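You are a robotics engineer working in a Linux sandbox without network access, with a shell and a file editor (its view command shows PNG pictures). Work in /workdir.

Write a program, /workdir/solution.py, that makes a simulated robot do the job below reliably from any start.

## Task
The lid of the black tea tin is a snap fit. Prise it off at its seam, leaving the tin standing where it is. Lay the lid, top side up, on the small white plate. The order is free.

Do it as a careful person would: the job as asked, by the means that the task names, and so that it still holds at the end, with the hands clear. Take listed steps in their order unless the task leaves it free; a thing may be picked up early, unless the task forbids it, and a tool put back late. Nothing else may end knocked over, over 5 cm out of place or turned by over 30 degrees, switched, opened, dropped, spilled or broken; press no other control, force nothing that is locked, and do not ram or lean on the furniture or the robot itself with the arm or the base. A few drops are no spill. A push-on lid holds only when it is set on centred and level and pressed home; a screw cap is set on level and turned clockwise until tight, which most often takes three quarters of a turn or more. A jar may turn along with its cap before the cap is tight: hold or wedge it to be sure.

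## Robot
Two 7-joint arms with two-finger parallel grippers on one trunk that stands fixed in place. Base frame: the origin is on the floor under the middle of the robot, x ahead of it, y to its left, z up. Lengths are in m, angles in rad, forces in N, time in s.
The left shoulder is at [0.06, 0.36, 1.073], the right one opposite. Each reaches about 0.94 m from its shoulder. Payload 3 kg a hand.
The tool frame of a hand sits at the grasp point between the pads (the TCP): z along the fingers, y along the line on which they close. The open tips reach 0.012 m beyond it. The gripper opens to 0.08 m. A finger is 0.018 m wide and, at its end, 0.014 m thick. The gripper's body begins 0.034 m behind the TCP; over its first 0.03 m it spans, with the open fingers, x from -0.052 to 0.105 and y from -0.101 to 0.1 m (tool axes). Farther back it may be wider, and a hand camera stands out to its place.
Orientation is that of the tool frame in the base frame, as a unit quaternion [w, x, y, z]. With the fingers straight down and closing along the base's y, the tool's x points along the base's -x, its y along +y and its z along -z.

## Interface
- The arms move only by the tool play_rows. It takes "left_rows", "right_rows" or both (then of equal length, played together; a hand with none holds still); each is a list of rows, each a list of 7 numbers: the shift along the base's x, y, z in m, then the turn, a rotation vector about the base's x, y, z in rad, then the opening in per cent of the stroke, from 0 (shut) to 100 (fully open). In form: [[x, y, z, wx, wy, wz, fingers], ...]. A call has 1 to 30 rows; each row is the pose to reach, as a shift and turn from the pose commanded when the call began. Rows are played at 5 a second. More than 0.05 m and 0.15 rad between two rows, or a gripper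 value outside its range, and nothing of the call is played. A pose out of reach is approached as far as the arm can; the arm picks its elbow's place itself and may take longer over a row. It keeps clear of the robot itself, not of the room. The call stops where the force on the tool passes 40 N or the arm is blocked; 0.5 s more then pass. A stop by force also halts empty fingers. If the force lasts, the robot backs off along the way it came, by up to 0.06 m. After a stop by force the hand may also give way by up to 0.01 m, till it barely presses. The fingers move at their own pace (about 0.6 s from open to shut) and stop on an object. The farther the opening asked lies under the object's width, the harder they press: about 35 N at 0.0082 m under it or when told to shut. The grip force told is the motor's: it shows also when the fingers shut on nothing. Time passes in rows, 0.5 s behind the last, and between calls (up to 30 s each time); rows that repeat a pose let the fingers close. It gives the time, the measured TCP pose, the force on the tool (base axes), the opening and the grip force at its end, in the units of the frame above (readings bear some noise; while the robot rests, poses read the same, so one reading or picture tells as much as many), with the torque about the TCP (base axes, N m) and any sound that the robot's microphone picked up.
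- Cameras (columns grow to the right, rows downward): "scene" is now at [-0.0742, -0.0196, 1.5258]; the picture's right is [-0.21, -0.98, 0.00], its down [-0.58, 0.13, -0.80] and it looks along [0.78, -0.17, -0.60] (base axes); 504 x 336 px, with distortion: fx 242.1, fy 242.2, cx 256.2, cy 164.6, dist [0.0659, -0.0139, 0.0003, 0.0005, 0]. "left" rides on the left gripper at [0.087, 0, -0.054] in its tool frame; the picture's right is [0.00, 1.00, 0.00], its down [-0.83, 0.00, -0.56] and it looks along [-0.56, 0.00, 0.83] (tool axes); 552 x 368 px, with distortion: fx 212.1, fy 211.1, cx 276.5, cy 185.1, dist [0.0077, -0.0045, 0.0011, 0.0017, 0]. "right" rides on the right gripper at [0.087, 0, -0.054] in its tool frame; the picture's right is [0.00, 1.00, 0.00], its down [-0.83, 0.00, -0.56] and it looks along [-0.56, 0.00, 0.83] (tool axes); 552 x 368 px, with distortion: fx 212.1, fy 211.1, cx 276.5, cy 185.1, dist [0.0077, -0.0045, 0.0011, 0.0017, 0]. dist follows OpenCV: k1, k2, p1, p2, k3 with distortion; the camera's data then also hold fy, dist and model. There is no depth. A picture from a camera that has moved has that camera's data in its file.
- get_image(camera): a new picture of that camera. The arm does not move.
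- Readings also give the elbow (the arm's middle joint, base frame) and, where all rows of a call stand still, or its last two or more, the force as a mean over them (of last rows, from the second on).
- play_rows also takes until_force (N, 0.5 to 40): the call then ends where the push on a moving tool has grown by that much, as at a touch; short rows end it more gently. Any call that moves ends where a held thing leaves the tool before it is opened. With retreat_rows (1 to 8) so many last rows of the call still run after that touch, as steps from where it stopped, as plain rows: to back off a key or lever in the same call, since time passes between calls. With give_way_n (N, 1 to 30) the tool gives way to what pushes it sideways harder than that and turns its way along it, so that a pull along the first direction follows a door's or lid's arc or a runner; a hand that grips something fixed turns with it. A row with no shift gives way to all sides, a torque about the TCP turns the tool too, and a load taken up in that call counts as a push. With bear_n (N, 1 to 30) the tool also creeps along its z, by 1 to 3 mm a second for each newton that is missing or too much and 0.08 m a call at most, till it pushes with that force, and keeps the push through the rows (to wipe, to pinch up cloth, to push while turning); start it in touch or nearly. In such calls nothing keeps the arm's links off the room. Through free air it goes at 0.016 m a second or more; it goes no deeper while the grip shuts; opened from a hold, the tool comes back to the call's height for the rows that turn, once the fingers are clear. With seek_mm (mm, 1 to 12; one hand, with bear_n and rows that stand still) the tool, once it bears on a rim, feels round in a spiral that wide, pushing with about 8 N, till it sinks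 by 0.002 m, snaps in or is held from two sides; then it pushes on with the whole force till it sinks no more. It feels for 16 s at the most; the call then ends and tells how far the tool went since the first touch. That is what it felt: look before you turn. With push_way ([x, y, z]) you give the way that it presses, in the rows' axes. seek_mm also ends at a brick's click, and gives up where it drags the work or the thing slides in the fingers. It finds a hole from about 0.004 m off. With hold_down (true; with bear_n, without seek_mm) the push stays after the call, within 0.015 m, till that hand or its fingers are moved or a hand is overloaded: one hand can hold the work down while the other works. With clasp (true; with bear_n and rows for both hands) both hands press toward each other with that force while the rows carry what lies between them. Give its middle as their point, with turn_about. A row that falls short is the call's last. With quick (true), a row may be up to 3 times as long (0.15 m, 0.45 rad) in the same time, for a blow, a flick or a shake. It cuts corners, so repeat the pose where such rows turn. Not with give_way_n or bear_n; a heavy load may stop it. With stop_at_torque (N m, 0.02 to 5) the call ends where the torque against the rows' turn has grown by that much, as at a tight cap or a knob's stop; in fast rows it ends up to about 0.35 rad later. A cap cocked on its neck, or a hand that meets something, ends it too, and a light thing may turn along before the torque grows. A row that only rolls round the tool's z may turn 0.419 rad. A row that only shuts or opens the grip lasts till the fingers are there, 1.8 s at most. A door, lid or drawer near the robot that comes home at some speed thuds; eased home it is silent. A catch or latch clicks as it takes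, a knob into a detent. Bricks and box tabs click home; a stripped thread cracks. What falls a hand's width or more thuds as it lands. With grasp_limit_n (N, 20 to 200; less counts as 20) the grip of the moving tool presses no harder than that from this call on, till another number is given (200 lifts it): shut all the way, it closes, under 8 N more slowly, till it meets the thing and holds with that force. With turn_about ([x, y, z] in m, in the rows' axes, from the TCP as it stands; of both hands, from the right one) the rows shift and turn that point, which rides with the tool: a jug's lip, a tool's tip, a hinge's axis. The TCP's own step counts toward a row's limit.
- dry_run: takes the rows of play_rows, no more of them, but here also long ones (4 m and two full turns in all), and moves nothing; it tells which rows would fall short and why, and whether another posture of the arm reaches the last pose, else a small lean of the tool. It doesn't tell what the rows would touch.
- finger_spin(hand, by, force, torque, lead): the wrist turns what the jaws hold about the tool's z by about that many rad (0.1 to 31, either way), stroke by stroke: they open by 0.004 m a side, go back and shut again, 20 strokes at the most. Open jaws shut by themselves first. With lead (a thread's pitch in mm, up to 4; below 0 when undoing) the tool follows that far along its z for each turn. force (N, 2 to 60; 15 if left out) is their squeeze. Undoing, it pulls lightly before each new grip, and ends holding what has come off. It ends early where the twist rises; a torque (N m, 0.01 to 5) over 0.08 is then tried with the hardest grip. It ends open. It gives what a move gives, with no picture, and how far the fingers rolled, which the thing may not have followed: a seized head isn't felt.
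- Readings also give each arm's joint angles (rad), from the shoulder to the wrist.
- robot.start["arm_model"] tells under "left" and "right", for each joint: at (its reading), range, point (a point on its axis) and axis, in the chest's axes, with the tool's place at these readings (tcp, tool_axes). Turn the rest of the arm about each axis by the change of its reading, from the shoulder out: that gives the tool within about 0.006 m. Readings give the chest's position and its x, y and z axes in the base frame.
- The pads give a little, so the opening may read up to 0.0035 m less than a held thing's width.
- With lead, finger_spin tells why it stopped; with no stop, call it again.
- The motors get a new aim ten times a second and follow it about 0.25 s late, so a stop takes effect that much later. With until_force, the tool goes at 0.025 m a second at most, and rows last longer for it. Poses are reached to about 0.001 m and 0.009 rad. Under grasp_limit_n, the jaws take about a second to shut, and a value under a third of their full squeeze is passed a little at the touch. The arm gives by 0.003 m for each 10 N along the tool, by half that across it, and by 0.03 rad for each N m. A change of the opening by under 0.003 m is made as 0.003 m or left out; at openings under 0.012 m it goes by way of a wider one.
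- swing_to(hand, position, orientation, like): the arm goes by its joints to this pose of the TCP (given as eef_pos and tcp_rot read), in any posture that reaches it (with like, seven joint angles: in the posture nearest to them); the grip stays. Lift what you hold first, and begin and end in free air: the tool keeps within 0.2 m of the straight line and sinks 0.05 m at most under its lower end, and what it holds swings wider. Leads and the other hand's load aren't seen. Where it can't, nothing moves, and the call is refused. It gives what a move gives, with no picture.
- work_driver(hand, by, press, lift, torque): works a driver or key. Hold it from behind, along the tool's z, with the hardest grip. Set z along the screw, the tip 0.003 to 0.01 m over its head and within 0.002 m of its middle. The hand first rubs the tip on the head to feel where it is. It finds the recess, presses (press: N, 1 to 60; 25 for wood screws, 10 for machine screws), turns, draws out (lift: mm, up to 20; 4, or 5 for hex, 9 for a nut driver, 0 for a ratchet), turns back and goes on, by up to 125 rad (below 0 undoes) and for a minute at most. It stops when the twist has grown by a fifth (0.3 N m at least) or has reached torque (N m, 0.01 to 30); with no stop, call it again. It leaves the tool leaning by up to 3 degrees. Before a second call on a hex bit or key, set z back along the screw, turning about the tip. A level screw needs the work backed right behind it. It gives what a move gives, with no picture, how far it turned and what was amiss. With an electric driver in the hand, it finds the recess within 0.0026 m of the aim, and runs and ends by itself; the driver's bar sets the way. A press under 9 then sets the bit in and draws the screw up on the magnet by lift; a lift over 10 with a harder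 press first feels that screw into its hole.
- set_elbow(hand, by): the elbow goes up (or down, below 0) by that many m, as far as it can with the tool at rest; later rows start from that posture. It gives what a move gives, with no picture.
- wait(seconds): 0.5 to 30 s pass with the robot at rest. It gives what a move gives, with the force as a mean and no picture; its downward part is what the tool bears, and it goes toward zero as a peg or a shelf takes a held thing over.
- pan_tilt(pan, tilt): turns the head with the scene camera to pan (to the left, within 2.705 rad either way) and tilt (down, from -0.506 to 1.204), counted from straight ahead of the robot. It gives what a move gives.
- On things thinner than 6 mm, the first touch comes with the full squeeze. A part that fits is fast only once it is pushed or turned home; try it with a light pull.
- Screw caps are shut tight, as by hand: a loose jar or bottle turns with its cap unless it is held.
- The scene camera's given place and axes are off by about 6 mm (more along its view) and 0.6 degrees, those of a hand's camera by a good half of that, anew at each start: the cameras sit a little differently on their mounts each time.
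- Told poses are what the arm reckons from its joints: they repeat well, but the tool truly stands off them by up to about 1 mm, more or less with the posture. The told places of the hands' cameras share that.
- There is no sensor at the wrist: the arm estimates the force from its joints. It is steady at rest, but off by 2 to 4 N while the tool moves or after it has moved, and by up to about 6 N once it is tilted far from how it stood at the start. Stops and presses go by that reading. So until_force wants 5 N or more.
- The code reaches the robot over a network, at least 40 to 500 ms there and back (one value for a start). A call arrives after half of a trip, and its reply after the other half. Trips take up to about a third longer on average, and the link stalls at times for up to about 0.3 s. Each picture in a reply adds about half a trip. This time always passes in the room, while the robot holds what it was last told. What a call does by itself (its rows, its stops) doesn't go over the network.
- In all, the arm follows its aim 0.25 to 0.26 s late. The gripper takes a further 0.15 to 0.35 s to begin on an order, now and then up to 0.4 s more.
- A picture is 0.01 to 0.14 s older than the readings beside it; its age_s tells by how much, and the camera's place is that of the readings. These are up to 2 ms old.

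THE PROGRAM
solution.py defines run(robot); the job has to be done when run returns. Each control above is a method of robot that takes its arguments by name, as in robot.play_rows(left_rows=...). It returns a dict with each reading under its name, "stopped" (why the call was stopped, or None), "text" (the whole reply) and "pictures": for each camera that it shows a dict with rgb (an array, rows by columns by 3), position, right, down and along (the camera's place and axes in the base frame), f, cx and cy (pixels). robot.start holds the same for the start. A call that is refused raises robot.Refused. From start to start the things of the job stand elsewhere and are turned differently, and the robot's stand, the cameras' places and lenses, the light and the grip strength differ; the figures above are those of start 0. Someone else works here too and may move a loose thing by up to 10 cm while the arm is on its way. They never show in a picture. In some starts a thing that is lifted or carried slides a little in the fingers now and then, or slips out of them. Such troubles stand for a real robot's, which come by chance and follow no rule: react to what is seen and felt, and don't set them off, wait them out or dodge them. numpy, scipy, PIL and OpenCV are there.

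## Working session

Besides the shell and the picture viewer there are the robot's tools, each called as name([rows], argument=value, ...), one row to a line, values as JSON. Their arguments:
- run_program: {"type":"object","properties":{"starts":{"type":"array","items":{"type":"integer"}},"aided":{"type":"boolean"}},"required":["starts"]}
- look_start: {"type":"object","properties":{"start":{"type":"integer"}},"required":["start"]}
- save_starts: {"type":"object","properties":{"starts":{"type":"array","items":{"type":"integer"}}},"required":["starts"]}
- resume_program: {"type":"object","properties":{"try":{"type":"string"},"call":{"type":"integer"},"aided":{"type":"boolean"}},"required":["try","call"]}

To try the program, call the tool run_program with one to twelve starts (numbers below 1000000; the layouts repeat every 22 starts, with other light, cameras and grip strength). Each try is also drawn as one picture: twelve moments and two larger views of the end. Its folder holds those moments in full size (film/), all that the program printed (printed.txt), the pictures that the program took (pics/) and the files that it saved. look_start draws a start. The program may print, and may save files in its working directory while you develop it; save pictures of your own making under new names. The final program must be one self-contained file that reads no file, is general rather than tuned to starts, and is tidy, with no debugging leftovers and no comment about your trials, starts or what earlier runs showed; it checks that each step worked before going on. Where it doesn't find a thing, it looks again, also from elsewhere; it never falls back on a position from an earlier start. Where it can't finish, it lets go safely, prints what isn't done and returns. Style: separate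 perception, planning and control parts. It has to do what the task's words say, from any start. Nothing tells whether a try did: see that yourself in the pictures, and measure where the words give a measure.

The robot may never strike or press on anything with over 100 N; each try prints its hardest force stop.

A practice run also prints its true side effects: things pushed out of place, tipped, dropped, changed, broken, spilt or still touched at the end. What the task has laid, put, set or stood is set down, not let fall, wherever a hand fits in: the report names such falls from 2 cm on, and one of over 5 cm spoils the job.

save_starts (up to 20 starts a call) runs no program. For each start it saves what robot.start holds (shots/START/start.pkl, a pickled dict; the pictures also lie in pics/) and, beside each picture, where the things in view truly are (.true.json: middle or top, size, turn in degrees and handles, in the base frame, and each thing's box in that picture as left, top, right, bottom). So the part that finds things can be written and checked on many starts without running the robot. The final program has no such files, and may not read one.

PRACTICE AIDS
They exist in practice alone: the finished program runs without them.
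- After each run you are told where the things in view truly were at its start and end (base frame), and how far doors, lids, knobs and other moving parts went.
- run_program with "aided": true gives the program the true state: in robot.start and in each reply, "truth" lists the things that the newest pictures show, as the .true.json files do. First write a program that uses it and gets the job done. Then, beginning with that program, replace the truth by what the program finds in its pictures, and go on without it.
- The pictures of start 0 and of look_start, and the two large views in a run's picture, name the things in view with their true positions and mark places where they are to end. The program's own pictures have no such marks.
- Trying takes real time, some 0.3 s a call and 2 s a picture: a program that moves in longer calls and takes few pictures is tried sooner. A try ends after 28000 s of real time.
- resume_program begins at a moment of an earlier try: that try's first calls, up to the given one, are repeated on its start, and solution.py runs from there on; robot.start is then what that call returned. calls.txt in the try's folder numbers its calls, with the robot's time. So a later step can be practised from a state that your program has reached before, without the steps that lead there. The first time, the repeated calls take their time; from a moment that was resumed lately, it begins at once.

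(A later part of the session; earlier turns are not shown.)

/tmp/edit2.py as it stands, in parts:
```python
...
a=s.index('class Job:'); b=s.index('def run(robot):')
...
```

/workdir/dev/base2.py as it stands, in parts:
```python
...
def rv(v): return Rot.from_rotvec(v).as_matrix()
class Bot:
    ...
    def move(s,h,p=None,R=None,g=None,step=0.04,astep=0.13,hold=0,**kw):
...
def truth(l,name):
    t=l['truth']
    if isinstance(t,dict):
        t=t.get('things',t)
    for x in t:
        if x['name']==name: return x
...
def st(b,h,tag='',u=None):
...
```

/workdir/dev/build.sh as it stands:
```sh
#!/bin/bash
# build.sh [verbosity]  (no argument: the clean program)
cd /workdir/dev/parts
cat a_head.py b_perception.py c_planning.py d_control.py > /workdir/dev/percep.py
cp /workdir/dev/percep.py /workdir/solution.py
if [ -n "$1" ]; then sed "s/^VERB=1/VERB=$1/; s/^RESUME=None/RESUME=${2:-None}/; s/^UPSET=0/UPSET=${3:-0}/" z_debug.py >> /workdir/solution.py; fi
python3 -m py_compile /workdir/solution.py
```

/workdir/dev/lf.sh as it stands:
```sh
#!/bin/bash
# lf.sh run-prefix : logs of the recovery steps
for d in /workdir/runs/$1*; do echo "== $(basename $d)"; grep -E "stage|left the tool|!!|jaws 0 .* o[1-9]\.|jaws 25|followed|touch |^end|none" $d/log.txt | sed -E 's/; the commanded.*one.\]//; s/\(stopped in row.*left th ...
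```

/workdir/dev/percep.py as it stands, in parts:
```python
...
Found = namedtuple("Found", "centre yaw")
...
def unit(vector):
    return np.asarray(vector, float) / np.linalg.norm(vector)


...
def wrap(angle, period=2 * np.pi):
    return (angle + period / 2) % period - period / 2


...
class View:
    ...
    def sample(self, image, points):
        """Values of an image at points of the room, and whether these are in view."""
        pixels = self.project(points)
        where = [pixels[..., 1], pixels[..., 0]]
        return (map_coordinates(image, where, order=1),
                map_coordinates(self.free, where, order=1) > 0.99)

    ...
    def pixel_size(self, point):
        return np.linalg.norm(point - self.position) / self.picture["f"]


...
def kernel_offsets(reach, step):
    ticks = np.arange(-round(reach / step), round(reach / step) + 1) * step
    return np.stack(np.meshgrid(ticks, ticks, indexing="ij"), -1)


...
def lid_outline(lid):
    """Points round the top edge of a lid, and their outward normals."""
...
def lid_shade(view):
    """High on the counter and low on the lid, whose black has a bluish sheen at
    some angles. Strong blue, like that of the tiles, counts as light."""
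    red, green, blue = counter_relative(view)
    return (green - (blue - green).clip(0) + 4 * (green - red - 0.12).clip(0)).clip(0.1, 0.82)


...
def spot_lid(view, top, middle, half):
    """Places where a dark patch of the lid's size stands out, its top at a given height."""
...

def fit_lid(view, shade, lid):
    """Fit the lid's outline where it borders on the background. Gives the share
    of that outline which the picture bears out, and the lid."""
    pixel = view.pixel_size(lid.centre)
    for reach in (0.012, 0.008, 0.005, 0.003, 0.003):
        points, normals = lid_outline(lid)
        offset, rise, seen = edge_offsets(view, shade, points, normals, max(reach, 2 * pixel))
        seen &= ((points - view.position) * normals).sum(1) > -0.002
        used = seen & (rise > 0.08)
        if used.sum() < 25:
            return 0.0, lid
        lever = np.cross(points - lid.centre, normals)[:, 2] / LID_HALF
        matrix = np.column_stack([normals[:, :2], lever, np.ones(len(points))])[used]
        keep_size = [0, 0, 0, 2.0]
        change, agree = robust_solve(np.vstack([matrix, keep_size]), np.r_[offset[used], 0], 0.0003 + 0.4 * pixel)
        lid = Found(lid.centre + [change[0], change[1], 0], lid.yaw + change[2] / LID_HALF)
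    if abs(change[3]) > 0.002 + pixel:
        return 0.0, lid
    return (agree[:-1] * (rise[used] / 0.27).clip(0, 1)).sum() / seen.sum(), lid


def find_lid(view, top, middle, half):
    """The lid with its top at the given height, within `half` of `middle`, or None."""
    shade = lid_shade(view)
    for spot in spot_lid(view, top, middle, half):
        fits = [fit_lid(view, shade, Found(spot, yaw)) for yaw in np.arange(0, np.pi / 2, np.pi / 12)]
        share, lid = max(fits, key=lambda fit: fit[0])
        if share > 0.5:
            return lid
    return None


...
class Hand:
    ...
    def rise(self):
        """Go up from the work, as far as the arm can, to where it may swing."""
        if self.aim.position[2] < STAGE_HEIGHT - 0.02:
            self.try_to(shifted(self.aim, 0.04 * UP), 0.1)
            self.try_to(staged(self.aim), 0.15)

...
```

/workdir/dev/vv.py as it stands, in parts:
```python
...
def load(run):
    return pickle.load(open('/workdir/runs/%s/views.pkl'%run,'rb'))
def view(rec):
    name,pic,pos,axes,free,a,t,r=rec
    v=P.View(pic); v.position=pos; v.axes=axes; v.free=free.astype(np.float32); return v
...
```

run_program(starts=[0,7], aided=true)

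```text
start 0: the program ran to its end; ended at 842 s after 350 calls; force stops 0; side effects: none; picture: runs/038_start0/film.png
truly, at the start (base frame, m): tea tin middle [0.652, -0.298, 0.946], turned -154.0 degrees; lid middle [0.652, -0.298, 0.997], turned -154.0 degrees; side plate middle [0.728, 0.013, 0.9], turned 58.0 degrees; table spoon middle [0.64, -0.402, 0.895], turned -90.0 degrees
truly, at the end (base frame, m): tea tin middle [0.65, -0.297, 0.946], turned -153.0 degrees; lid middle [0.831, -0.174, 0.899], turned -86.0 degrees; side plate middle [0.728, 0.013, 0.9], turned 58.0 degrees
truly, parts that move: pot cabinet drawer slides from 0 (shut) to 390 (open) mm: 0 at the start, 0 to 0 on the way, 0 at the end
Not done: the lid is not laid on the plate; no hand reaches the fallen lid.
troubles 17

start 7: the program ran to its end; ended at 424 s after 216 calls; force stops 0; side effects: tea tin/cap was dropped, not set down; picture: runs/038_start7/film.png
truly, at the start (base frame, m): tea tin middle [0.748, -0.297, 0.946], turned 162.0 degrees; lid middle [0.748, -0.297, 0.997], turned 162.0 degrees; side plate middle [0.674, 0.063, 0.9], turned -134.0 degrees
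truly, at the end (base frame, m): 
truly, parts that move: pot cabinet drawer slides from 0 (shut) to 390 (open) mm: 0 at the start, 0 to 0 on the way, 0 at the end
Not done: the lid is not laid on the plate; no hand reaches the fallen lid.
troubles 23
```

```bash
cd /workdir; dev/lf.sh 038 50
```

```text
== 038_start0
#8 stage prise left heading -64 pitch -0 side_up top t17 lid(652 -298 988-1006 y-154 t0)
#37 stage carry left heading -62 pitch 38 side_up top t70 lid(650 -297 989-1007 y-153 t0)
  #58 !! Trouble ('the left hand did not get where it should (fell short)',)
  #59 touch True tipz 1.0178 F [ 0.2  1.1 -0.5] lid(680 -340 1001-1022 y-158 t2)
#69 stage feel right heading -7 pitch 80 side_up None t134 lid(721 -447 889-921 y-98 t172)
  #74 touch True tipz 0.8994 F [-0.7 -0.2  2.9] lid(722 -448 889-919 y-97 t173)
#84 stage flip right heading 79 pitch 70 side_up inside t176 lid(721 -447 889-921 y-97 t172)
  #91 jaws 0 right o2.6 g36 z0.9110 Fz5.9 lid(722 -449 890-915 y-101 t175)
  #94 followed z0.9508 o2.6 F [-1.   0.1 -0.5] lid(771 -449 915-997 y-162 t88) sid(728 13 890-910 y58 t0)
  #95 touch True tipz 0.9190 F [-0.7  1.5 -0.1] lid(771 -450 894-977 y-163 t89)
  #96 followed z0.9271 o2.6 F [-0.1 -0.3  0.4] lid(754 -459 890-973 y28 t96) sid(728 13 890-910 y58 t0)
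  #97 jaws 25 right o19.6 g0 z0.9264 Fz0.3 lid(793 -439 890-908 y27 t180)
#108 stage feel right heading -6 pitch 80 side_up None t244 lid(793 -439 890-908 y27 t180)
  #113 touch True tipz 0.8933 F [-0.8 -0.4  1.5] lid(793 -439 890-908 y27 t180)
#123 stage slide right heading -6 pitch 80 side_up inside t287 lid(793 -439 890-908 y27 t180)
  #128 touch True tipz 0.8930 F [-0.6  0.2  0.7] lid(793 -439 890-908 y27 t180)
  #130 followed z0.9066 o0.0 F [ 0.6 -1.2  4.5] lid(836 -179 890-908 y63 t180) sid(728 13 890-910 y58 t0)
#140 stage flip right heading 63 pitch 70 side_up inside t342 lid(835 -179 890-908 y64 t180)
  #143 v21 find lid camz 1.03: none
  #143 !! Trouble ('the lid is no longer where it was seen',)
#155 stage flip right heading 63 pitch 70 side_up inside t374 lid(835 -179 890-908 y64 t180)
  #158 v24 find lid camz 1.03: none
  #158 !! Trouble ('the lid is no longer where it was seen',)
#170 stage flip right heading 63 pitch 70 side_up inside t406 lid(835 -179 890-908 y64 t180)
  #173 v27 find lid camz 1.03: none
  #173 !! Trouble ('the lid is no longer where it was seen',)
#185 stage flip right heading 63 pitch 70 side_up inside t437 lid(835 -179 890-908 y64 t180)
  #188 v30 find lid camz 1.03: none
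  #188 !! Trouble ('the lid is no longer where it was seen',)
#200 stage flip right heading 63 pitch 70 side_up inside t469 lid(835 -179 890-908 y64 t180)
  #203 v33 find lid camz 1.03: none
  #203 !! Trouble ('the lid is no longer where it was seen',)
#215 stage flip right heading 63 pitch 70 side_up inside t501 lid(835 -179 890-908 y64 t180)
  #218 v36 find lid camz 1.03: none
  #218 !! Trouble ('the lid is no longer where it was seen',)
#230 stage flip right heading 64 pitch 70 side_up inside t533 lid(835 -179 890-908 y64 t180)
  #233 v39 find lid camz 1.03: none
  #233 !! Trouble ('the lid is no longer where it was seen',)
#245 stage flip right heading 64 pitch 70 side_up inside t565 lid(835 -179 890-908 y64 t180)
  #252 jaws 0 right o2.6 g34 z0.9093 Fz1.0 lid(835 -179 890-908 y63 t180)
  #255 followed z0.9506 o2.6 F [ 0.6  0.3 -0.6] lid(824 -348 901-985 y38 t83) sid(728 13 890-910 y58 t0)
  #256 touch True tipz 0.9276 F [-0.2 -0.4  0.9] lid(824 -348 890-974 y39 t83)
  #257 !! Trouble ('the right hand did not get where it should (fell short)',)
  #257 followed z0.9347 o2.7 F [ 0.7 -1.1 13. ] lid(811 -357 889-974 y39 t68) sid(728 13 890-910 y58 t0)
  #258 touch True tipz 0.9219 F [-0.1 -0.2  1.8] lid(810 -357 890-973 y38 t66)
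  #259 jaws 25 right o19.6 g0 z0.9336 Fz-0.4 lid(807 -363 889-969 y46 t52)
#269 stage feel right heading 4 pitch 80 side_up None t632 lid(836 -310 890-908 y-93 t180)
  #274 touch True tipz 0.8932 F [ 0.4 -0.2  1.1] lid(836 -310 890-908 y-93 t180)
#284 stage slide right heading 4 pitch 80 side_up inside t676 lid(836 -310 890-908 y-93 t180)
  #289 touch True tipz 0.8930 F [-0.5  0.1  1.6] lid(836 -310 890-908 y-93 t180)
== 038_start7
#8 stage prise right heading -16 pitch -0 side_up top t16 lid(748 -297 988-1006 y162 t0)
#36 stage carry right heading -16 pitch 80 side_up top t62 lid(748 -296 989-1007 y163 t0)
  #57 t100 ['heard: thud', 'stopped in row 21 (right hand): the held thing left the tool lid(1011 -237 887-981 y31 t79)
  #59 !! Trouble ('test upset',)
  #68 !! Trouble ('no hand reaches the fallen lid',)
  #75 !! Trouble ('no hand reaches the fallen lid',)
  #82 !! Trouble ('no hand reaches the fallen lid',)
  #89 !! Trouble ('no hand reaches the fallen lid',)
  #96 !! Trouble ('no hand reaches the fallen lid',)
  #103 !! Trouble ('no hand reaches the fallen lid',)
  #110 !! Trouble ('no hand reaches the fallen lid',)
  #117 !! Trouble ('no hand reaches the fallen lid',)
  #124 !! Trouble ('no hand reaches the fallen lid',)
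  #131 !! Trouble ('no hand reaches the fallen lid',)
  #138 !! Trouble ('no hand reaches the fallen lid',)
  #145 !! Trouble ('no hand reaches the fallen lid',)
  #152 !! Trouble ('no hand reaches the fallen lid',)
  #159 !! Trouble ('no hand reaches the fallen lid',)
  #166 !! Trouble ('no hand reaches the fallen lid',)
  #173 !! Trouble ('no hand reaches the fallen lid',)
  #180 !! Trouble ('no hand reaches the fallen lid',)
  #187 !! Trouble ('no hand reaches the fallen lid',)
  #194 !! Trouble ('no hand reaches the fallen lid',)
  #201 !! Trouble ('no hand reaches the fallen lid',)
  #208 !! Trouble ('no hand reaches the fallen lid',)
  #215 !! Trouble ('no hand reaches the fallen lid',)
end lid(1011 -237 887-981 y31 t79) tea(748 -296 890-1003 y162 t0)
```

```bash
cd /workdir; cat dev/vv.py | head -30; python3 dev/vv.py 038_start0:20,21,42 2>&1 | tail -3; grep -n "v4[0-3] " runs/038_start0/log.txt
```

```text
import sys,pickle,numpy as np,cv2
sys.path.insert(0,'/workdir/dev')
import percep as P
def load(run):
    return pickle.load(open('/workdir/runs/%s/views.pkl'%run,'rb'))
def view(rec):
    name,pic,pos,axes,free,a,t,r=rec
    v=P.View(pic); v.position=pos; v.axes=axes; v.free=free.astype(np.float32); return v
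def draw(rec):
    name,pic,pos,axes,free,a,t,r=rec
    v=view(rec); im=np.ascontiguousarray(pic['rgb'][...,::-1]).astype(np.uint8).copy()
    im[~free]=im[~free]//2+np.array([0,0,60],np.uint8)
    im=cv2.resize(im,None,fx=2,fy=2,interpolation=cv2.INTER_CUBIC)
    def pts(p,c):
        for u in v.project(p): cv2.circle(im,(int(u[0]*2+1),int(u[1]*2+1)),1,c,-1)
    if name=='lid':
        if t: pts(P.lid_outline(P.Found(np.array([*t['centre'][:2],t['foot_top_z'][1]]),np.radians(t['yaw'])))[0][::2],(0,255,0))
        if r: pts(P.lid_outline(P.Found(*r))[0][1::2],(0,0,255))
    else:
        ring=np.array([P.direction(a) for a in np.arange(0,6.28,.1)])*P.PLATE_RADIUS
        if t: pts(np.array([*t['centre'][:2],P.PLATE_RIM])+ring[::2],(0,255,0))
        if r: pts(r[0]+ring[1::2],(0,0,255))
    return im
if __name__=='__main__':
    ims=[]
    for spec in sys.argv[1:]:
        run,idx=spec.split(':'); V=load(run)
        for i in idx.split(','):
            im=draw(V[int(i)]); im=cv2.resize(im,(828,552),interpolation=cv2.INTER_AREA); cv2.putText(im,'%s v%s %s'%(run,i,V[int(i)][0]),(5,18),0,.6,(0,255,255),2); ims.append(im)
    if len(ims)%2 and len(ims)>1: ims.append(ims[0]*0)
101:  #242 v40 find side plate camz 1.27: err -1.9 0.3
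102:  #245 v41 find lid camz 1.27: err -4.0 1.1 yaw -0.4
104:  #248 v42 find lid camz 1.03: err -0.3 -0.9 yaw -0.3
116:  #266 v43 find side plate camz 1.27: err -1.9 0.4
```

View /workdir/pics/vv.png

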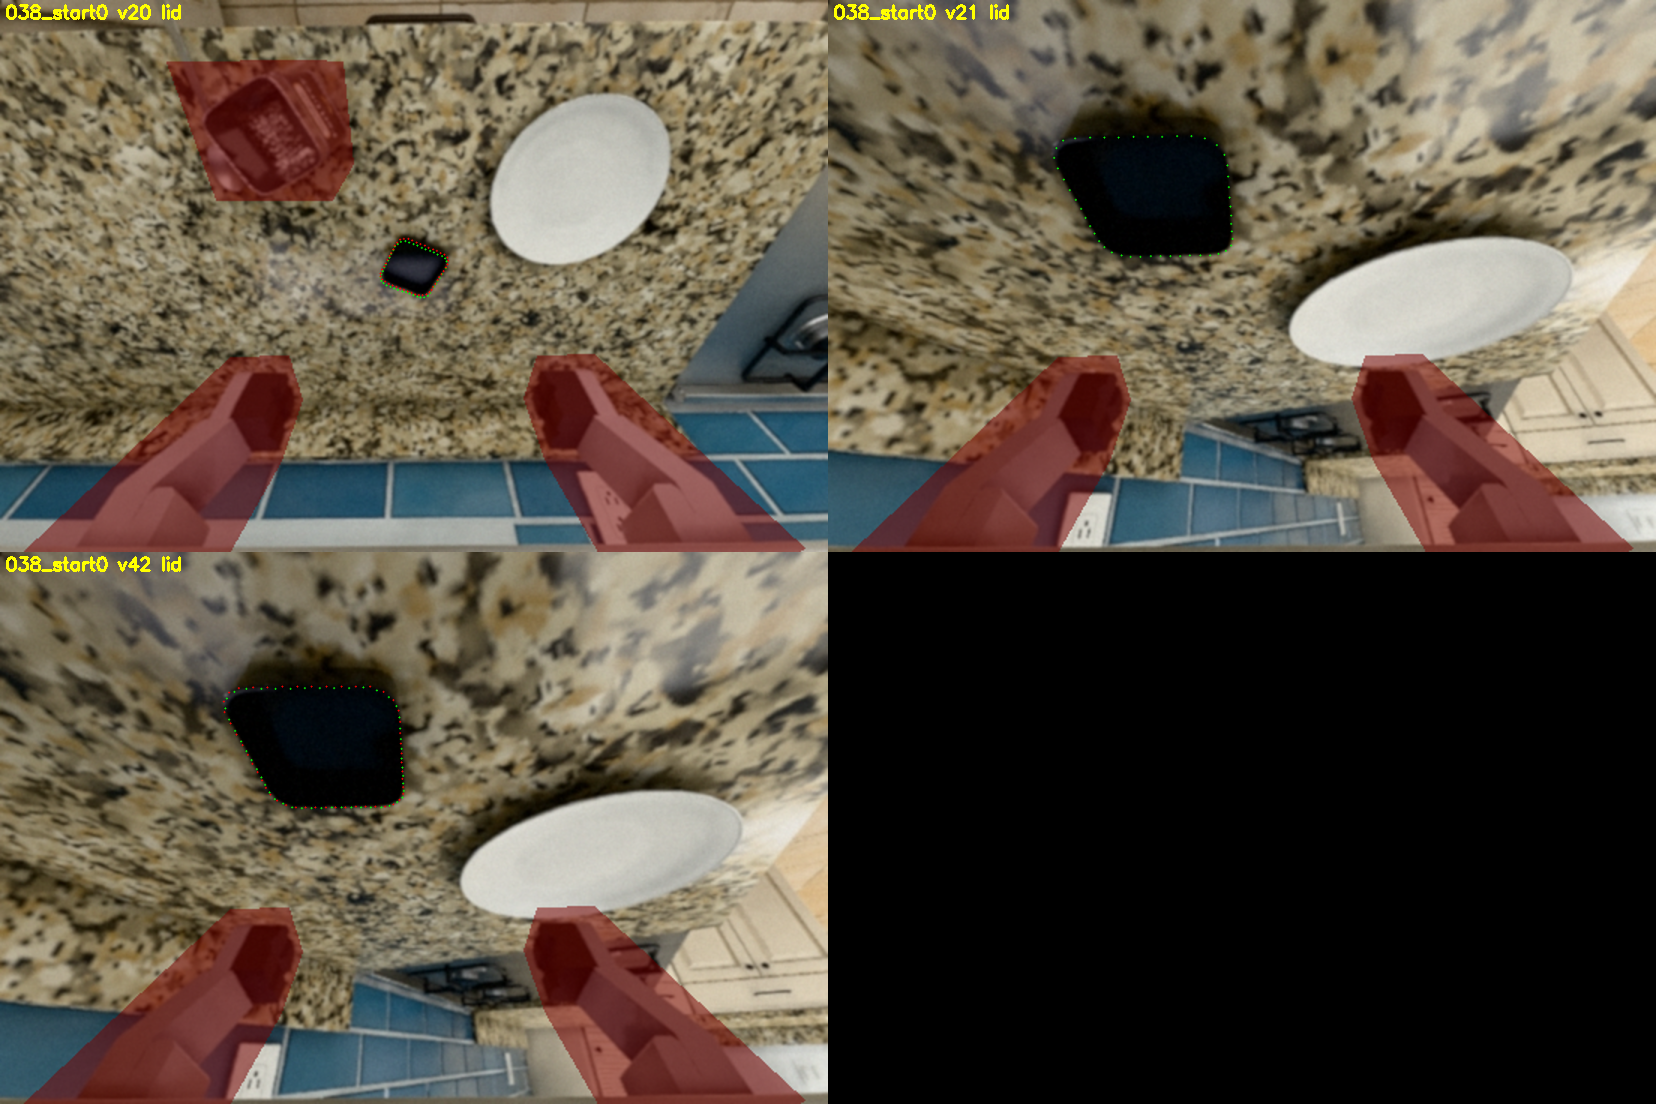

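```bash
cd /workdir/dev; cat > t12.py <<'EOF'
import sys; sys.path.insert(0,'/workdir/dev')
import vv, percep as P, numpy as np, inspect
src=inspect.getsource(P.fit_lid).replace("    if abs(change[3]) >","    print('size %.1f px %.1f share %.2f'%(change[3]*1000,pixel*1000,(agree[:-1] * (rise[used] / 0.27).clip(0, 1)).sum() / seen.sum()),end=' | ')\n    if abs(change[3]) >")
exec(src,P.__dict__)
for spec in sys.argv[1:]:
    run,idx=spec.split(':'); V=vv.load(run)
    for i in idx.split(','):
        rec=V[int(i)]; print(i,P.find_lid(vv.view(rec),*rec[5]))
EOF
python3 t12.py 038_start0:20,21,42 | cut -c1-330
```

```text
size -0.7 px 2.0 share 0.93 | size -0.4 px 2.0 share 0.93 | size -2.5 px 2.0 share 0.85 | size -0.5 px 2.0 share 0.93 | size -0.5 px 2.0 share 0.93 | size -0.6 px 2.0 share 0.93 | 20 Found(centre=array([ 0.83094848, -0.17818256,  0.9084    ]), yaw=np.float64(1.1051430409333862))
size -1.0 px 0.8 share 0.32 | size 0.1 px 0.8 share 0.19 | size -0.2 px 0.8 share 0.20 | size -0.0 px 0.8 share 0.42 | size 1.7 px 0.8 share 0.44 | size -1.6 px 0.8 share 0.40 | 21 None
size -1.2 px 0.8 share 0.36 | size -0.0 px 0.8 share 0.23 | size -0.2 px 0.8 share 0.15 | size 0.0 px 0.8 share 0.27 | size -0.1 px 0.8 share 0.75 | size -1.7 px 0.8 share 0.37 | 42 Found(centre=array([ 0.83466511, -0.1798878 ,  0.9084    ]), yaw=np.float64(1.1115453128574875))
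```

```bash
cd /workdir/dev; cat > t13.py <<'EOF'
import sys; sys.path.insert(0,'/workdir/dev')
import vv, percep as P, numpy as np
lo=P.lid_outline
for run in ('038_start0','037_start20'):
    V=vv.load(run); idx=[i for i,r in enumerate(V) if r[0]=='lid' and r[2][2]<1.05 and r[6] and r[6]['tilt']>170][:9:2]
    for i in idx:
        rec=V[i]; v=vv.view(rec); sh=P.lid_shade(v); t=rec[6]; line='%s %d'%(run,i)
        sp=P.spot_lid(v,*rec[5])
        for g in (0,.001,.002,.003):
            P.lid_outline=lambda lid:(lo(lid)[0]+g*lo(lid)[1],lo(lid)[1])
            s,l=max((P.fit_lid(v,sh,P.Found(sp[0],y)) for y in np.arange(0,np.pi/2,np.pi/12)),key=lambda f:f[0])
            line+=' | %.2f e%.1f %.1f'%(s,*((l.centre-t['centre'])[:2]*1000))
        print(line,'spot err',np.round((sp[0]-t['centre'])[:2]*1000))
EOF
python3 t13.py
```

```text
038_start0 14 | 0.78 e3.5 9.4 | 0.77 e3.8 9.3 | 0.75 e3.4 9.5 | 0.74 e3.8 9.2 spot err [ 7. 19.]
038_start0 24 | 0.41 e3.0 6.9 | 0.38 e1.6 6.9 | 0.36 e3.3 5.9 | 0.36 e-2.0 5.2 spot err [6. 8.]
038_start0 30 | 0.40 e3.1 7.0 | 0.48 e-1.4 5.5 | 0.43 e3.1 6.5 | 0.35 e3.0 5.9 spot err [5. 6.]
038_start0 36 | 0.39 e3.5 7.0 | 0.41 e-0.6 5.7 | 0.39 e3.4 6.0 | 0.40 e3.6 6.1 spot err [5. 6.]
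038_start0 42 | 0.75 e-0.3 -0.9 | 0.45 e1.8 6.5 | 0.42 e3.2 6.2 | 0.39 e3.3 5.4 spot err [4. 6.]
037_start20 4 | 0.90 e-1.3 2.4 | 0.90 e-1.3 2.4 | 0.90 e-1.3 2.4 | 0.88 e-1.3 2.4 spot err [ 0. -1.]
037_start20 14 | 0.84 e0.1 0.3 | 0.82 e0.1 0.3 | 0.82 e0.1 0.3 | 0.88 e-0.0 0.3 spot err [ 1. -1.]
037_start20 24 | 0.84 e-0.6 0.3 | 0.82 e-0.7 0.3 | 0.83 e-0.7 0.3 | 0.83 e-0.7 0.3 spot err [ 5. -1.]
037_start20 36 | 0.91 e-2.6 1.1 | 0.90 e-2.6 1.2 | 0.90 e-2.6 1.2 | 0.86 e-2.4 1.2 spot err [2. 1.]
037_start20 46 | 0.85 e-1.6 -0.4 | 0.85 e-1.7 -0.5 | 0.84 e-1.6 -0.5 | 0.86 e-1.7 -0.5 spot err [3. 5.]
```

```bash
cd /workdir/dev; cat ds.py; cat t7.py; ls ../runs | sed 's/_.*//' | uniq -c | tail -22 | tr '\n' ' '
```

```text
"""dataset of logged views, deduplicated"""
import sys,pickle,glob,os,numpy as np
sys.path.insert(0,'/workdir/dev')
def build(pattern,out):
    D=[]
    for f in sorted(sum([glob.glob('/workdir/runs/%s/views.pkl'%p) for p in pattern],[])):
        run=f.split('/')[-2]; seen={}
        for i,rec in enumerate(pickle.load(open(f,'rb'))):
            name,pic,pos,axes,free,a,t,r=rec[:8]
            if not t: continue
            key=(name,tuple(np.round(pos/.02)),tuple(np.round(axes[:,2]/.1)),tuple(np.round(np.array(t['centre'])/.01)),round(a[0],3) if name=='lid' else 0)
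            seen[key]=seen.get(key,0)+1
            if seen[key]<=1: D.append((run,i,rec))
    pickle.dump(D,open(out,'wb')); print(len(D),sum(d[2][0]=='lid' for d in D))
if __name__=='__main__': build(sys.argv[1:],'/workdir/dev/ds.pkl')
import sys,pickle,numpy as np,cv2
sys.path.insert(0,'/workdir/dev')
import percep as P, vv
from multiprocessing import Pool
D=pickle.load(open('dev/ds.pkl','rb'))
def one(d):
    run,i,rec=d; name,pic,pos,axes,free,a,t,r=rec[:8]; v=vv.view(rec)
    c=np.array([*t['centre'][:2],t['foot_top_z'][1]]); scene=pos[2]>1.4
    if name=='lid':
        if t['tilt']>3 or abs(a[0]-c[2])>.01: return None
        vis=v.sample(v.free,P.lid_outline(P.Found(c,0))[0])[1].mean()
        sp=P.spot_lid(v,a[0],P.WORK_MIDDLE,P.WORK_HALF); f=None if scene else P.find_lid(v,a[0],c+[.01,.01,0],P.NEAR)
    else:
        vis=v.sample(v.free,c+.09*np.array([P.direction(x) for x in range(20)]))[1].mean()
        sp=P.spot_plate(v,P.WORK_MIDDLE,P.WORK_HALF); f=None if scene else P.find_plate(v,c+[.01,.01,0],P.NEAR)
    rank=[k for k,s in enumerate(sp) if np.linalg.norm((s-c)[:2])<.06]
    return run,i,name,scene,round(float(vis),2),rank[0] if rank else -1,len(sp),None if f is None else round(float(np.linalg.norm((f.centre-c)[:2])*1000),1)
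if __name__=='__main__':
    with Pool(2) as p: R=[r for r in p.map(one,D) if r]
    for n in('lid','side plate'):
        G=[r for r in R if r[2]==n]; print(n,len(G),'mean spots',np.mean([r[6] for r in G]))
        print(' rank!=0',[r[:2]+r[3:7] for r in G if r[5]!=0])
        print(' not found',[r[:2]+(r[4],) for r in G if not r[3] and r[7] is None]); print(' err',np.percentile([r[7] for r in G if r[7] is not None],[50,90,99,100]))
      1 017       1 018       1 019       1 020       1 021       1 022       6 023       1 024       1 025       1 026       1 027       2 028       1 029       4 030      12 031      12 032       1 033       1 034       1 035      12 036       1 037       2 038 
```

```bash
cd /workdir; export OMP_NUM_THREADS=1 OPENBLAS_NUM_THREADS=1; python3 dev/ds.py '03[0-8]*'; cat > dev/t14.py <<'EOF'
import sys,pickle,numpy as np,time
sys.path.insert(0,'/workdir/dev')
import percep as P, vv
from multiprocessing import Pool
D=[d for d in pickle.load(open('/workdir/dev/ds.pkl','rb')) if d[2][0]=='lid']
def one(d):
    run,i,rec=d; name,pic,pos,axes,free,a,t,r=rec[:8]; v=vv.view(rec)
    c=np.array([*t['centre'][:2],t['foot_top_z'][1]])
    if 3<t['tilt']<177 or abs(a[0]-c[2])>.004 or np.linalg.norm((a[1]-c)[:2])>.06: return None
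    t0=time.time(); f=P.find_lid(v,*a); dt=time.time()-t0
    e=None if f is None else (f.centre-c)[:2]*1000
    lat=None if f is None else abs(e@P.unit(axes[:2,0]))
    return run,i,float(pos[2]-c[2]),None if f is None else float(np.linalg.norm(e)),lat,None if f is None else abs(np.degrees(P.wrap(f.yaw-np.radians(t['yaw']),np.pi/2))),dt,None if f is None else f.centre
if __name__=='__main__':
    with Pool(2) as p: R=[r for r in p.map(one,D) if r]
    pickle.dump(R,open('/tmp/R_%s.pkl'%sys.argv[1],'wb'))
    print(len(R),'time %.2f'%np.mean([r[6] for r in R]),'none',[(r[0][:3]+r[0][9:],r[1]) for r in R if r[3] is None])
    for lo,hi in((0,.2),(.2,1)):
        G=[r for r in R if lo<r[2]<hi and r[3] is not None]
        print(lo,len(G),*[np.round(np.percentile([r[k] for r in G],[50,90,99,100]),1) for k in (3,4,5)])
EOF
python3 dev/t14.py old
cp dev/parts/b_perception.py /tmp/b_old.py
cat > /tmp/edit4.py <<'EOF'
p='/workdir/dev/parts/b_perception.py'
s=open(p).read()
s=s.replace('''def fit_lid(view, shade, lid):''','''def lid_guesses(view, shade, spot):
    """The few places and turns round a spot at which the lid's outline has most contrast."""
    gap = max(0.002, view.pixel_size(spot))
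    shifts = np.pad(kernel_offsets(0.021, 0.003).reshape(-1, 1, 2), ((0, 0), (0, 0), (0, 1)))
    guesses = []
    for yaw in np.arange(0, np.pi / 2, np.pi / 24):
        points, normals = lid_outline(Found(spot, yaw))
        far = ((points - view.position) * normals).sum(1) > -0.002
        (inner, inner_seen), (outer, outer_seen) = (
            view.sample(shade, shifts + (points + sign * gap * normals)[far]) for sign in (-1, 1))
        contrast = (np.log(outer.clip(0.1) / inner.clip(0.1)).clip(-1, 1) * inner_seen * outer_seen).mean(1)
        guesses.append((contrast.max(), Found(spot + shifts[contrast.argmax(), 0], yaw)))
    return [lid for _, lid in sorted(guesses, key=lambda guess: -guess[0])[:3]]


def fit_lid(view, shade, lid):''')
s=s.replace('for reach in (0.012, 0.008, 0.005, 0.003, 0.003):','for reach in (0.005, 0.004, 0.003, 0.003):')
s=s.replace('''        fits = [fit_lid(view, shade, Found(spot, yaw)) for yaw in np.arange(0, np.pi / 2, np.pi / 12)]
''','''        fits = [fit_lid(view, shade, guess) for guess in lid_guesses(view, shade, spot)]
''')
open(p,'w').write(s)
EOF
python3 /tmp/edit4.py; dev/build.sh 2; python3 dev/t14.py new
```

```text
661 589
434 time 0.06 none [('0380', 21)]
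0 199 [1.7 3.1 5.5 7.7] [0.7 1.8 2.3 2.5] [0.3 0.7 1.  1.3]
0.2 234 [ 2.5  5.9 17.2 28. ] [ 1.1  2.7  5.6 17.3] [0.4 1.4 2.7 5.6]
434 time 0.07 none []
0 200 [1.7 3.1 5.5 7.8] [0.7 1.8 2.3 2.5] [0.3 0.7 1.  1.3]
0.2 234 [ 2.5  6.1 17.1 28.1] [ 1.   2.7  5.6 17.3] [0.4 1.2 2.5 5. ]
```

```bash
cd /workdir; python3 -c "
import pickle
R=pickle.load(open('/tmp/R_new.pkl','rb'))
print([(r[0],r[1],round(r[3],1),round(r[2],2)) for r in R if r[3] and r[3]>7.5])"
```

```text
[('030_start1', 19, 17.9, 0.6), ('030_start16', 38, 9.7, 0.64), ('031_start10', 19, 12.4, 0.6), ('031_start12', 61, 20.9, 0.6), ('031_start13', 6, 7.8, 0.05), ('031_start14', 19, 28.1, 0.6), ('031_start3', 19, 15.4, 0.63), ('031_start8', 33, 14.1, 0.63)]
```

```bash
cd /workdir; cat > dev/e24.py <<'EOF'
def run(robot):
    b=Bot(robot); h='right'; b.g[h]=0
    R0=b.R[h].copy(); p0=b.p[h].copy(); y=R0[:,1]; u=unit(np.cross(up,y))
    t=truth(b.last,'lid'); print(t,p0,u)
    edge=p0+.049*(np.cos(np.radians(83))*u-np.sin(np.radians(83))*up)
    b.move(h,p0,R0,hold=2,grasp_limit_n=20); st(b,h,'lim',u)
    for a in np.arange(.08,.62,.08):
        b.move(h,edge+rv(a*y)@(p0-edge)-.001*up,rv(-.3*a*y)@R0,step=.003,hold=1); st(b,h,'a%.0f'%np.degrees(a),u)
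    b.move(h,g=25,hold=4); st(b,h,'open',u)
    p=b.p[h].copy()
    for d in (.01,.02,.03,.04,.05,.06):
        b.move(h,p-d*u,step=.006,hold=1); st(b,h,'back',u)
    b.move(h,b.p[h]+.1*up)
EOF
cat dev/base2.py dev/e24.py > solution.py
```

```text
(no output)
```

resume_program(try="038_start0", call=256, aided=true)

```text
start 0: the program ran to its end; ended at 625 s after 16 calls; force stops 0; side effects: none; picture: runs/039_start0/film.png
truly, at the start (base frame, m): tea tin middle [0.652, -0.298, 0.946], turned -154.0 degrees; lid middle [0.652, -0.298, 0.997], turned -154.0 degrees; side plate middle [0.728, 0.013, 0.9], turned 58.0 degrees; table spoon middle [0.64, -0.402, 0.895], turned -90.0 degrees
truly, at the end (base frame, m): tea tin middle [0.65, -0.297, 0.946], turned -153.0 degrees; lid middle [0.812, -0.387, 0.899], turned -166.0 degrees; side plate middle [0.728, 0.013, 0.9], turned 58.0 degrees; table spoon middle [0.637, -0.4, 0.895], turned -85.0 degrees; pot cabinet drawer middle [0.762, -0.168, 0.762], slid to 0.0 (shut 0.0, open 0.39)
truly, parts that move: pot cabinet drawer slides from 0 (shut) to 390 (open) mm: 0 at the start, 0 to 0 on the way, 0 at the end
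{'name': 'lid', 'centre': [0.824, -0.348, 0.932], 'size': [0.082, 0.082, 0.018], 'yaw': 40.0, 'tilt': 83, 'foot_top_z': [0.89, 0.974]} [ 0.8373 -0.3858  0.9386] [ 0.8163  0.5776 -0.    ]
lim z0.9387 e(-0.1 0.1 0.1) w-0.000 F(-0.1 -0.2 0.4) T(-0.08 0.07 -0.11) o2.8 g22 | 650 -297 946 y-153 t0 | 824 -348 932 y40 t83
a5 z0.9387 e(0.1 -0.0 1.7) w-0.010 F(1.2 0.7 3.0) T(-0.09 -0.19 -0.24) o2.8 g21 | 650 -297 946 y-153 t0 | 821 -349 932 y40 t84
a9 z0.9387 e(1.3 0.2 2.7) w-0.011 F(2.4 -0.5 4.5) T(-0.05 -0.30 -0.20) o2.8 g21 | 650 -297 946 y-153 t0 | 820 -351 932 y42 t84
a14 z0.9380 e(1.3 -0.1 3.2) w-0.012 F(2.4 0.3 6.7) T(0.01 -0.16 -0.32) o2.8 g21 | 650 -297 946 y-153 t0 | 817 -353 932 y41 t80
a18 z0.9373 e(1.1 -0.1 4.0) w-0.012 F(2.4 0.1 6.6) T(0.11 -0.23 -0.18) o2.8 g21 | 650 -297 946 y-153 t0 | 814 -354 932 y40 t76
a23 z0.9363 e(1.0 -0.4 4.9) w-0.018 F(0.8 0.3 8.3) T(0.18 -0.18 -0.19) o2.8 g22 | 650 -297 946 y-153 t0 | 812 -356 932 y39 t73
a28 z0.9348 e(0.6 -0.3 5.5) w-0.015 F(-0.0 0.6 9.4) T(0.19 -0.33 -0.18) o2.8 g22 | 650 -297 946 y-153 t0 | 810 -358 932 y39 t69
a32 z0.9324 e(-0.8 -0.7 5.4) w-0.018 F(-1.3 0.3 9.8) T(0.21 -0.24 -0.20) o2.8 g22 | 650 -297 946 y-153 t0 | 807 -360 931 y39 t63
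open z0.9327 e(-0.9 -0.1 5.7) w-0.016 F(0.6 -0.2 0.5) T(0.03 0.00 -0.12) o19.7 g0 | 650 -297 946 y-153 t0 | 805 -366 928 y49 t52
back z0.9270 e(-0.0 -0.3 0.0) w-0.005 F(-0.8 0.4 -0.4) T(0.05 -0.15 -0.24) o19.7 g0 | 650 -297 946 y-153 t0 | 800 -371 926 y49 t46
back z0.9273 e(0.2 -0.2 0.3) w-0.006 F(-0.9 -0.8 -0.8) T(0.09 -0.14 -0.07) o19.7 g0 | 650 -297 946 y-153 t0 | 794 -375 925 y49 t46
back z0.9269 e(0.1 -0.2 -0.1) w-0.006 F(-0.6 -0.5 0.2) T(0.01 0.00 -0.14) o19.7 g0 | 650 -297 946 y-153 t0 | 789 -378 924 y48 t43
back z0.9267 e(-0.6 -0.1 -0.3) w-0.006 F(-0.2 0.0 0.2) T(0.10 0.05 -0.14) o19.7 g0 | 650 -297 946 y-153 t0 | 786 -381 923 y47 t40
back z0.9269 e(0.1 0.0 -0.1) w-0.007 F(-0.2 0.8 -0.2) T(0.04 -0.04 -0.21) o19.7 g0 | 650 -297 946 y-153 t0 | 783 -384 922 y46 t37
back z0.9270 e(-0.3 -0.8 0.0) w-0.006 F(0.5 0.7 -0.8) T(-0.03 -0.06 -0.25) o19.7 g0 | 650 -297 946 y-153 t0 | 779 -387 921 y45 t36
```

```bash
cd /workdir; cat > dev/e24.py <<'EOF'
def run(robot):
    b=Bot(robot); h='right'; b.g[h]=0
    R0=b.R[h].copy(); p0=b.p[h].copy(); y=R0[:,1]; u=unit(np.cross(up,y))
    edge=p0+.049*(np.cos(np.radians(83))*u-np.sin(np.radians(83))*up)
    b.move(h,p0,R0,hold=2,grasp_limit_n=20); st(b,h,'lim',u)
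    for a in (.2,.4,.6):
        b.move(h,edge+rv(a*y)@(p0-edge)-.001*up,rv(-.3*a*y)@R0,step=.003,hold=1); st(b,h,'a%.0f'%np.degrees(a),u)
    b.move(h,g=60,hold=4); st(b,h,'open',u)
    p=b.p[h].copy(); R=b.R[h].copy()
    for k in np.arange(1,9)/8:
        b.move(h,p-k*.09*u-k*.012*up,rv(-k*.5*y)@R,step=.008,hold=1); st(b,h,'back',u)
    b.move(h,b.p[h]+.1*up); st(b,h,'up',u)
EOF
cat dev/base2.py dev/e24.py > solution.py
```

```text
(no output)
```

resume_program(try="038_start0", call=256, aided=true)

```text
start 0: the program ran to its end; ended at 624 s after 14 calls; force stops 0; side effects: none; picture: runs/040_start0/film.png
truly, at the start (base frame, m): tea tin middle [0.652, -0.298, 0.946], turned -154.0 degrees; lid middle [0.652, -0.298, 0.997], turned -154.0 degrees; side plate middle [0.728, 0.013, 0.9], turned 58.0 degrees; table spoon middle [0.64, -0.402, 0.895], turned -90.0 degrees
truly, at the end (base frame, m): tea tin middle [0.65, -0.297, 0.946], turned -153.0 degrees; lid middle [0.781, -0.377, 0.899], turned 36.0 degrees; side plate middle [0.728, 0.013, 0.9], turned 58.0 degrees; table spoon middle [0.637, -0.4, 0.895], turned -85.0 degrees; pot cabinet drawer middle [0.762, -0.168, 0.762], slid to 0.0 (shut 0.0, open 0.39)
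truly, parts that move: pot cabinet drawer slides from 0 (shut) to 390 (open) mm: 0 at the start, 0 to 0 on the way, 0 at the end
lim z0.9387 e(-0.1 0.1 0.1) w-0.000 F(-0.2 -0.2 0.3) T(-0.08 0.07 -0.12) o2.8 g22 | 650 -297 946 y-153 t0 | 824 -348 932 y40 t83
a11 z0.9386 e(1.6 -0.4 3.2) w-0.010 F(2.4 -0.6 5.9) T(0.03 -0.30 -0.27) o2.8 g21 | 650 -297 946 y-153 t0 | 819 -352 932 y40 t83
a23 z0.9364 e(1.2 -0.0 5.0) w-0.018 F(0.6 -1.0 7.7) T(0.11 -0.24 -0.05) o2.8 g21 | 650 -297 946 y-153 t0 | 812 -356 932 y37 t73
a34 z0.9307 e(-1.5 -1.0 5.0) w-0.017 F(-1.7 -0.4 8.6) T(0.20 -0.19 -0.14) o2.8 g21 | 650 -297 946 y-153 t0 | 805 -362 930 y39 t60
open z0.9308 e(-1.7 -0.7 5.1) w-0.018 F(-0.1 0.2 0.5) T(0.00 0.06 -0.11) o48.2 g0 | 650 -297 946 y-153 t0 | 796 -360 929 y30 t51
back z0.9246 e(-0.5 -0.6 0.4) w-0.003 F(0.4 0.1 -0.6) T(0.04 -0.09 -0.18) o48.2 g0 | 650 -297 946 y-153 t0 | 793 -366 925 y32 t46
back z0.9227 e(-0.1 -0.2 -0.0) w-0.003 F(-0.6 0.2 -0.7) T(-0.05 -0.10 -0.19) o48.2 g0 | 650 -297 946 y-153 t0 | 789 -369 924 y32 t42
back z0.9214 e(-0.1 -0.4 0.2) w-0.002 F(-0.5 -0.0 0.5) T(0.06 0.04 -0.15) o48.2 g0 | 650 -297 946 y-153 t0 | 787 -371 922 y32 t38
back z0.9195 e(-0.5 0.2 -0.2) w-0.005 F(-0.4 0.9 0.5) T(-0.07 -0.03 -0.30) o48.2 g0 | 650 -297 946 y-153 t0 | 784 -373 919 y33 t32
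back z0.9188 e(-0.2 0.3 0.6) w-0.004 F(-0.3 -0.5 -0.3) T(0.06 -0.12 -0.11) o48.2 g0 | 650 -297 946 y-153 t0 | 782 -374 917 y33 t27
back z0.9167 e(-0.2 -0.4 -0.0) w-0.007 F(0.5 -0.1 -0.7) T(-0.02 -0.03 -0.08) o48.2 g0 | 650 -297 946 y-153 t0 | 780 -376 912 y34 t20
back z0.9147 e(0.0 -0.2 -0.5) w-0.004 F(0.4 0.1 -0.1) T(0.05 -0.06 -0.12) o48.2 g0 | 650 -297 946 y-153 t0 | 781 -377 899 y36 t0
back z0.9144 e(0.2 0.2 0.7) w-0.003 F(0.1 0.2 0.8) T(0.01 0.02 -0.14) o48.2 g0 | 650 -297 946 y-153 t0 | 781 -377 899 y36 t0
up z1.0138 e(-0.9 0.2 0.1) w-0.002 F(-0.9 0.5 0.3) T(-0.01 -0.12 -0.22) o48.2 g0 | 650 -297 946 y-153 t0 | 781 -377 899 y36 t0
```

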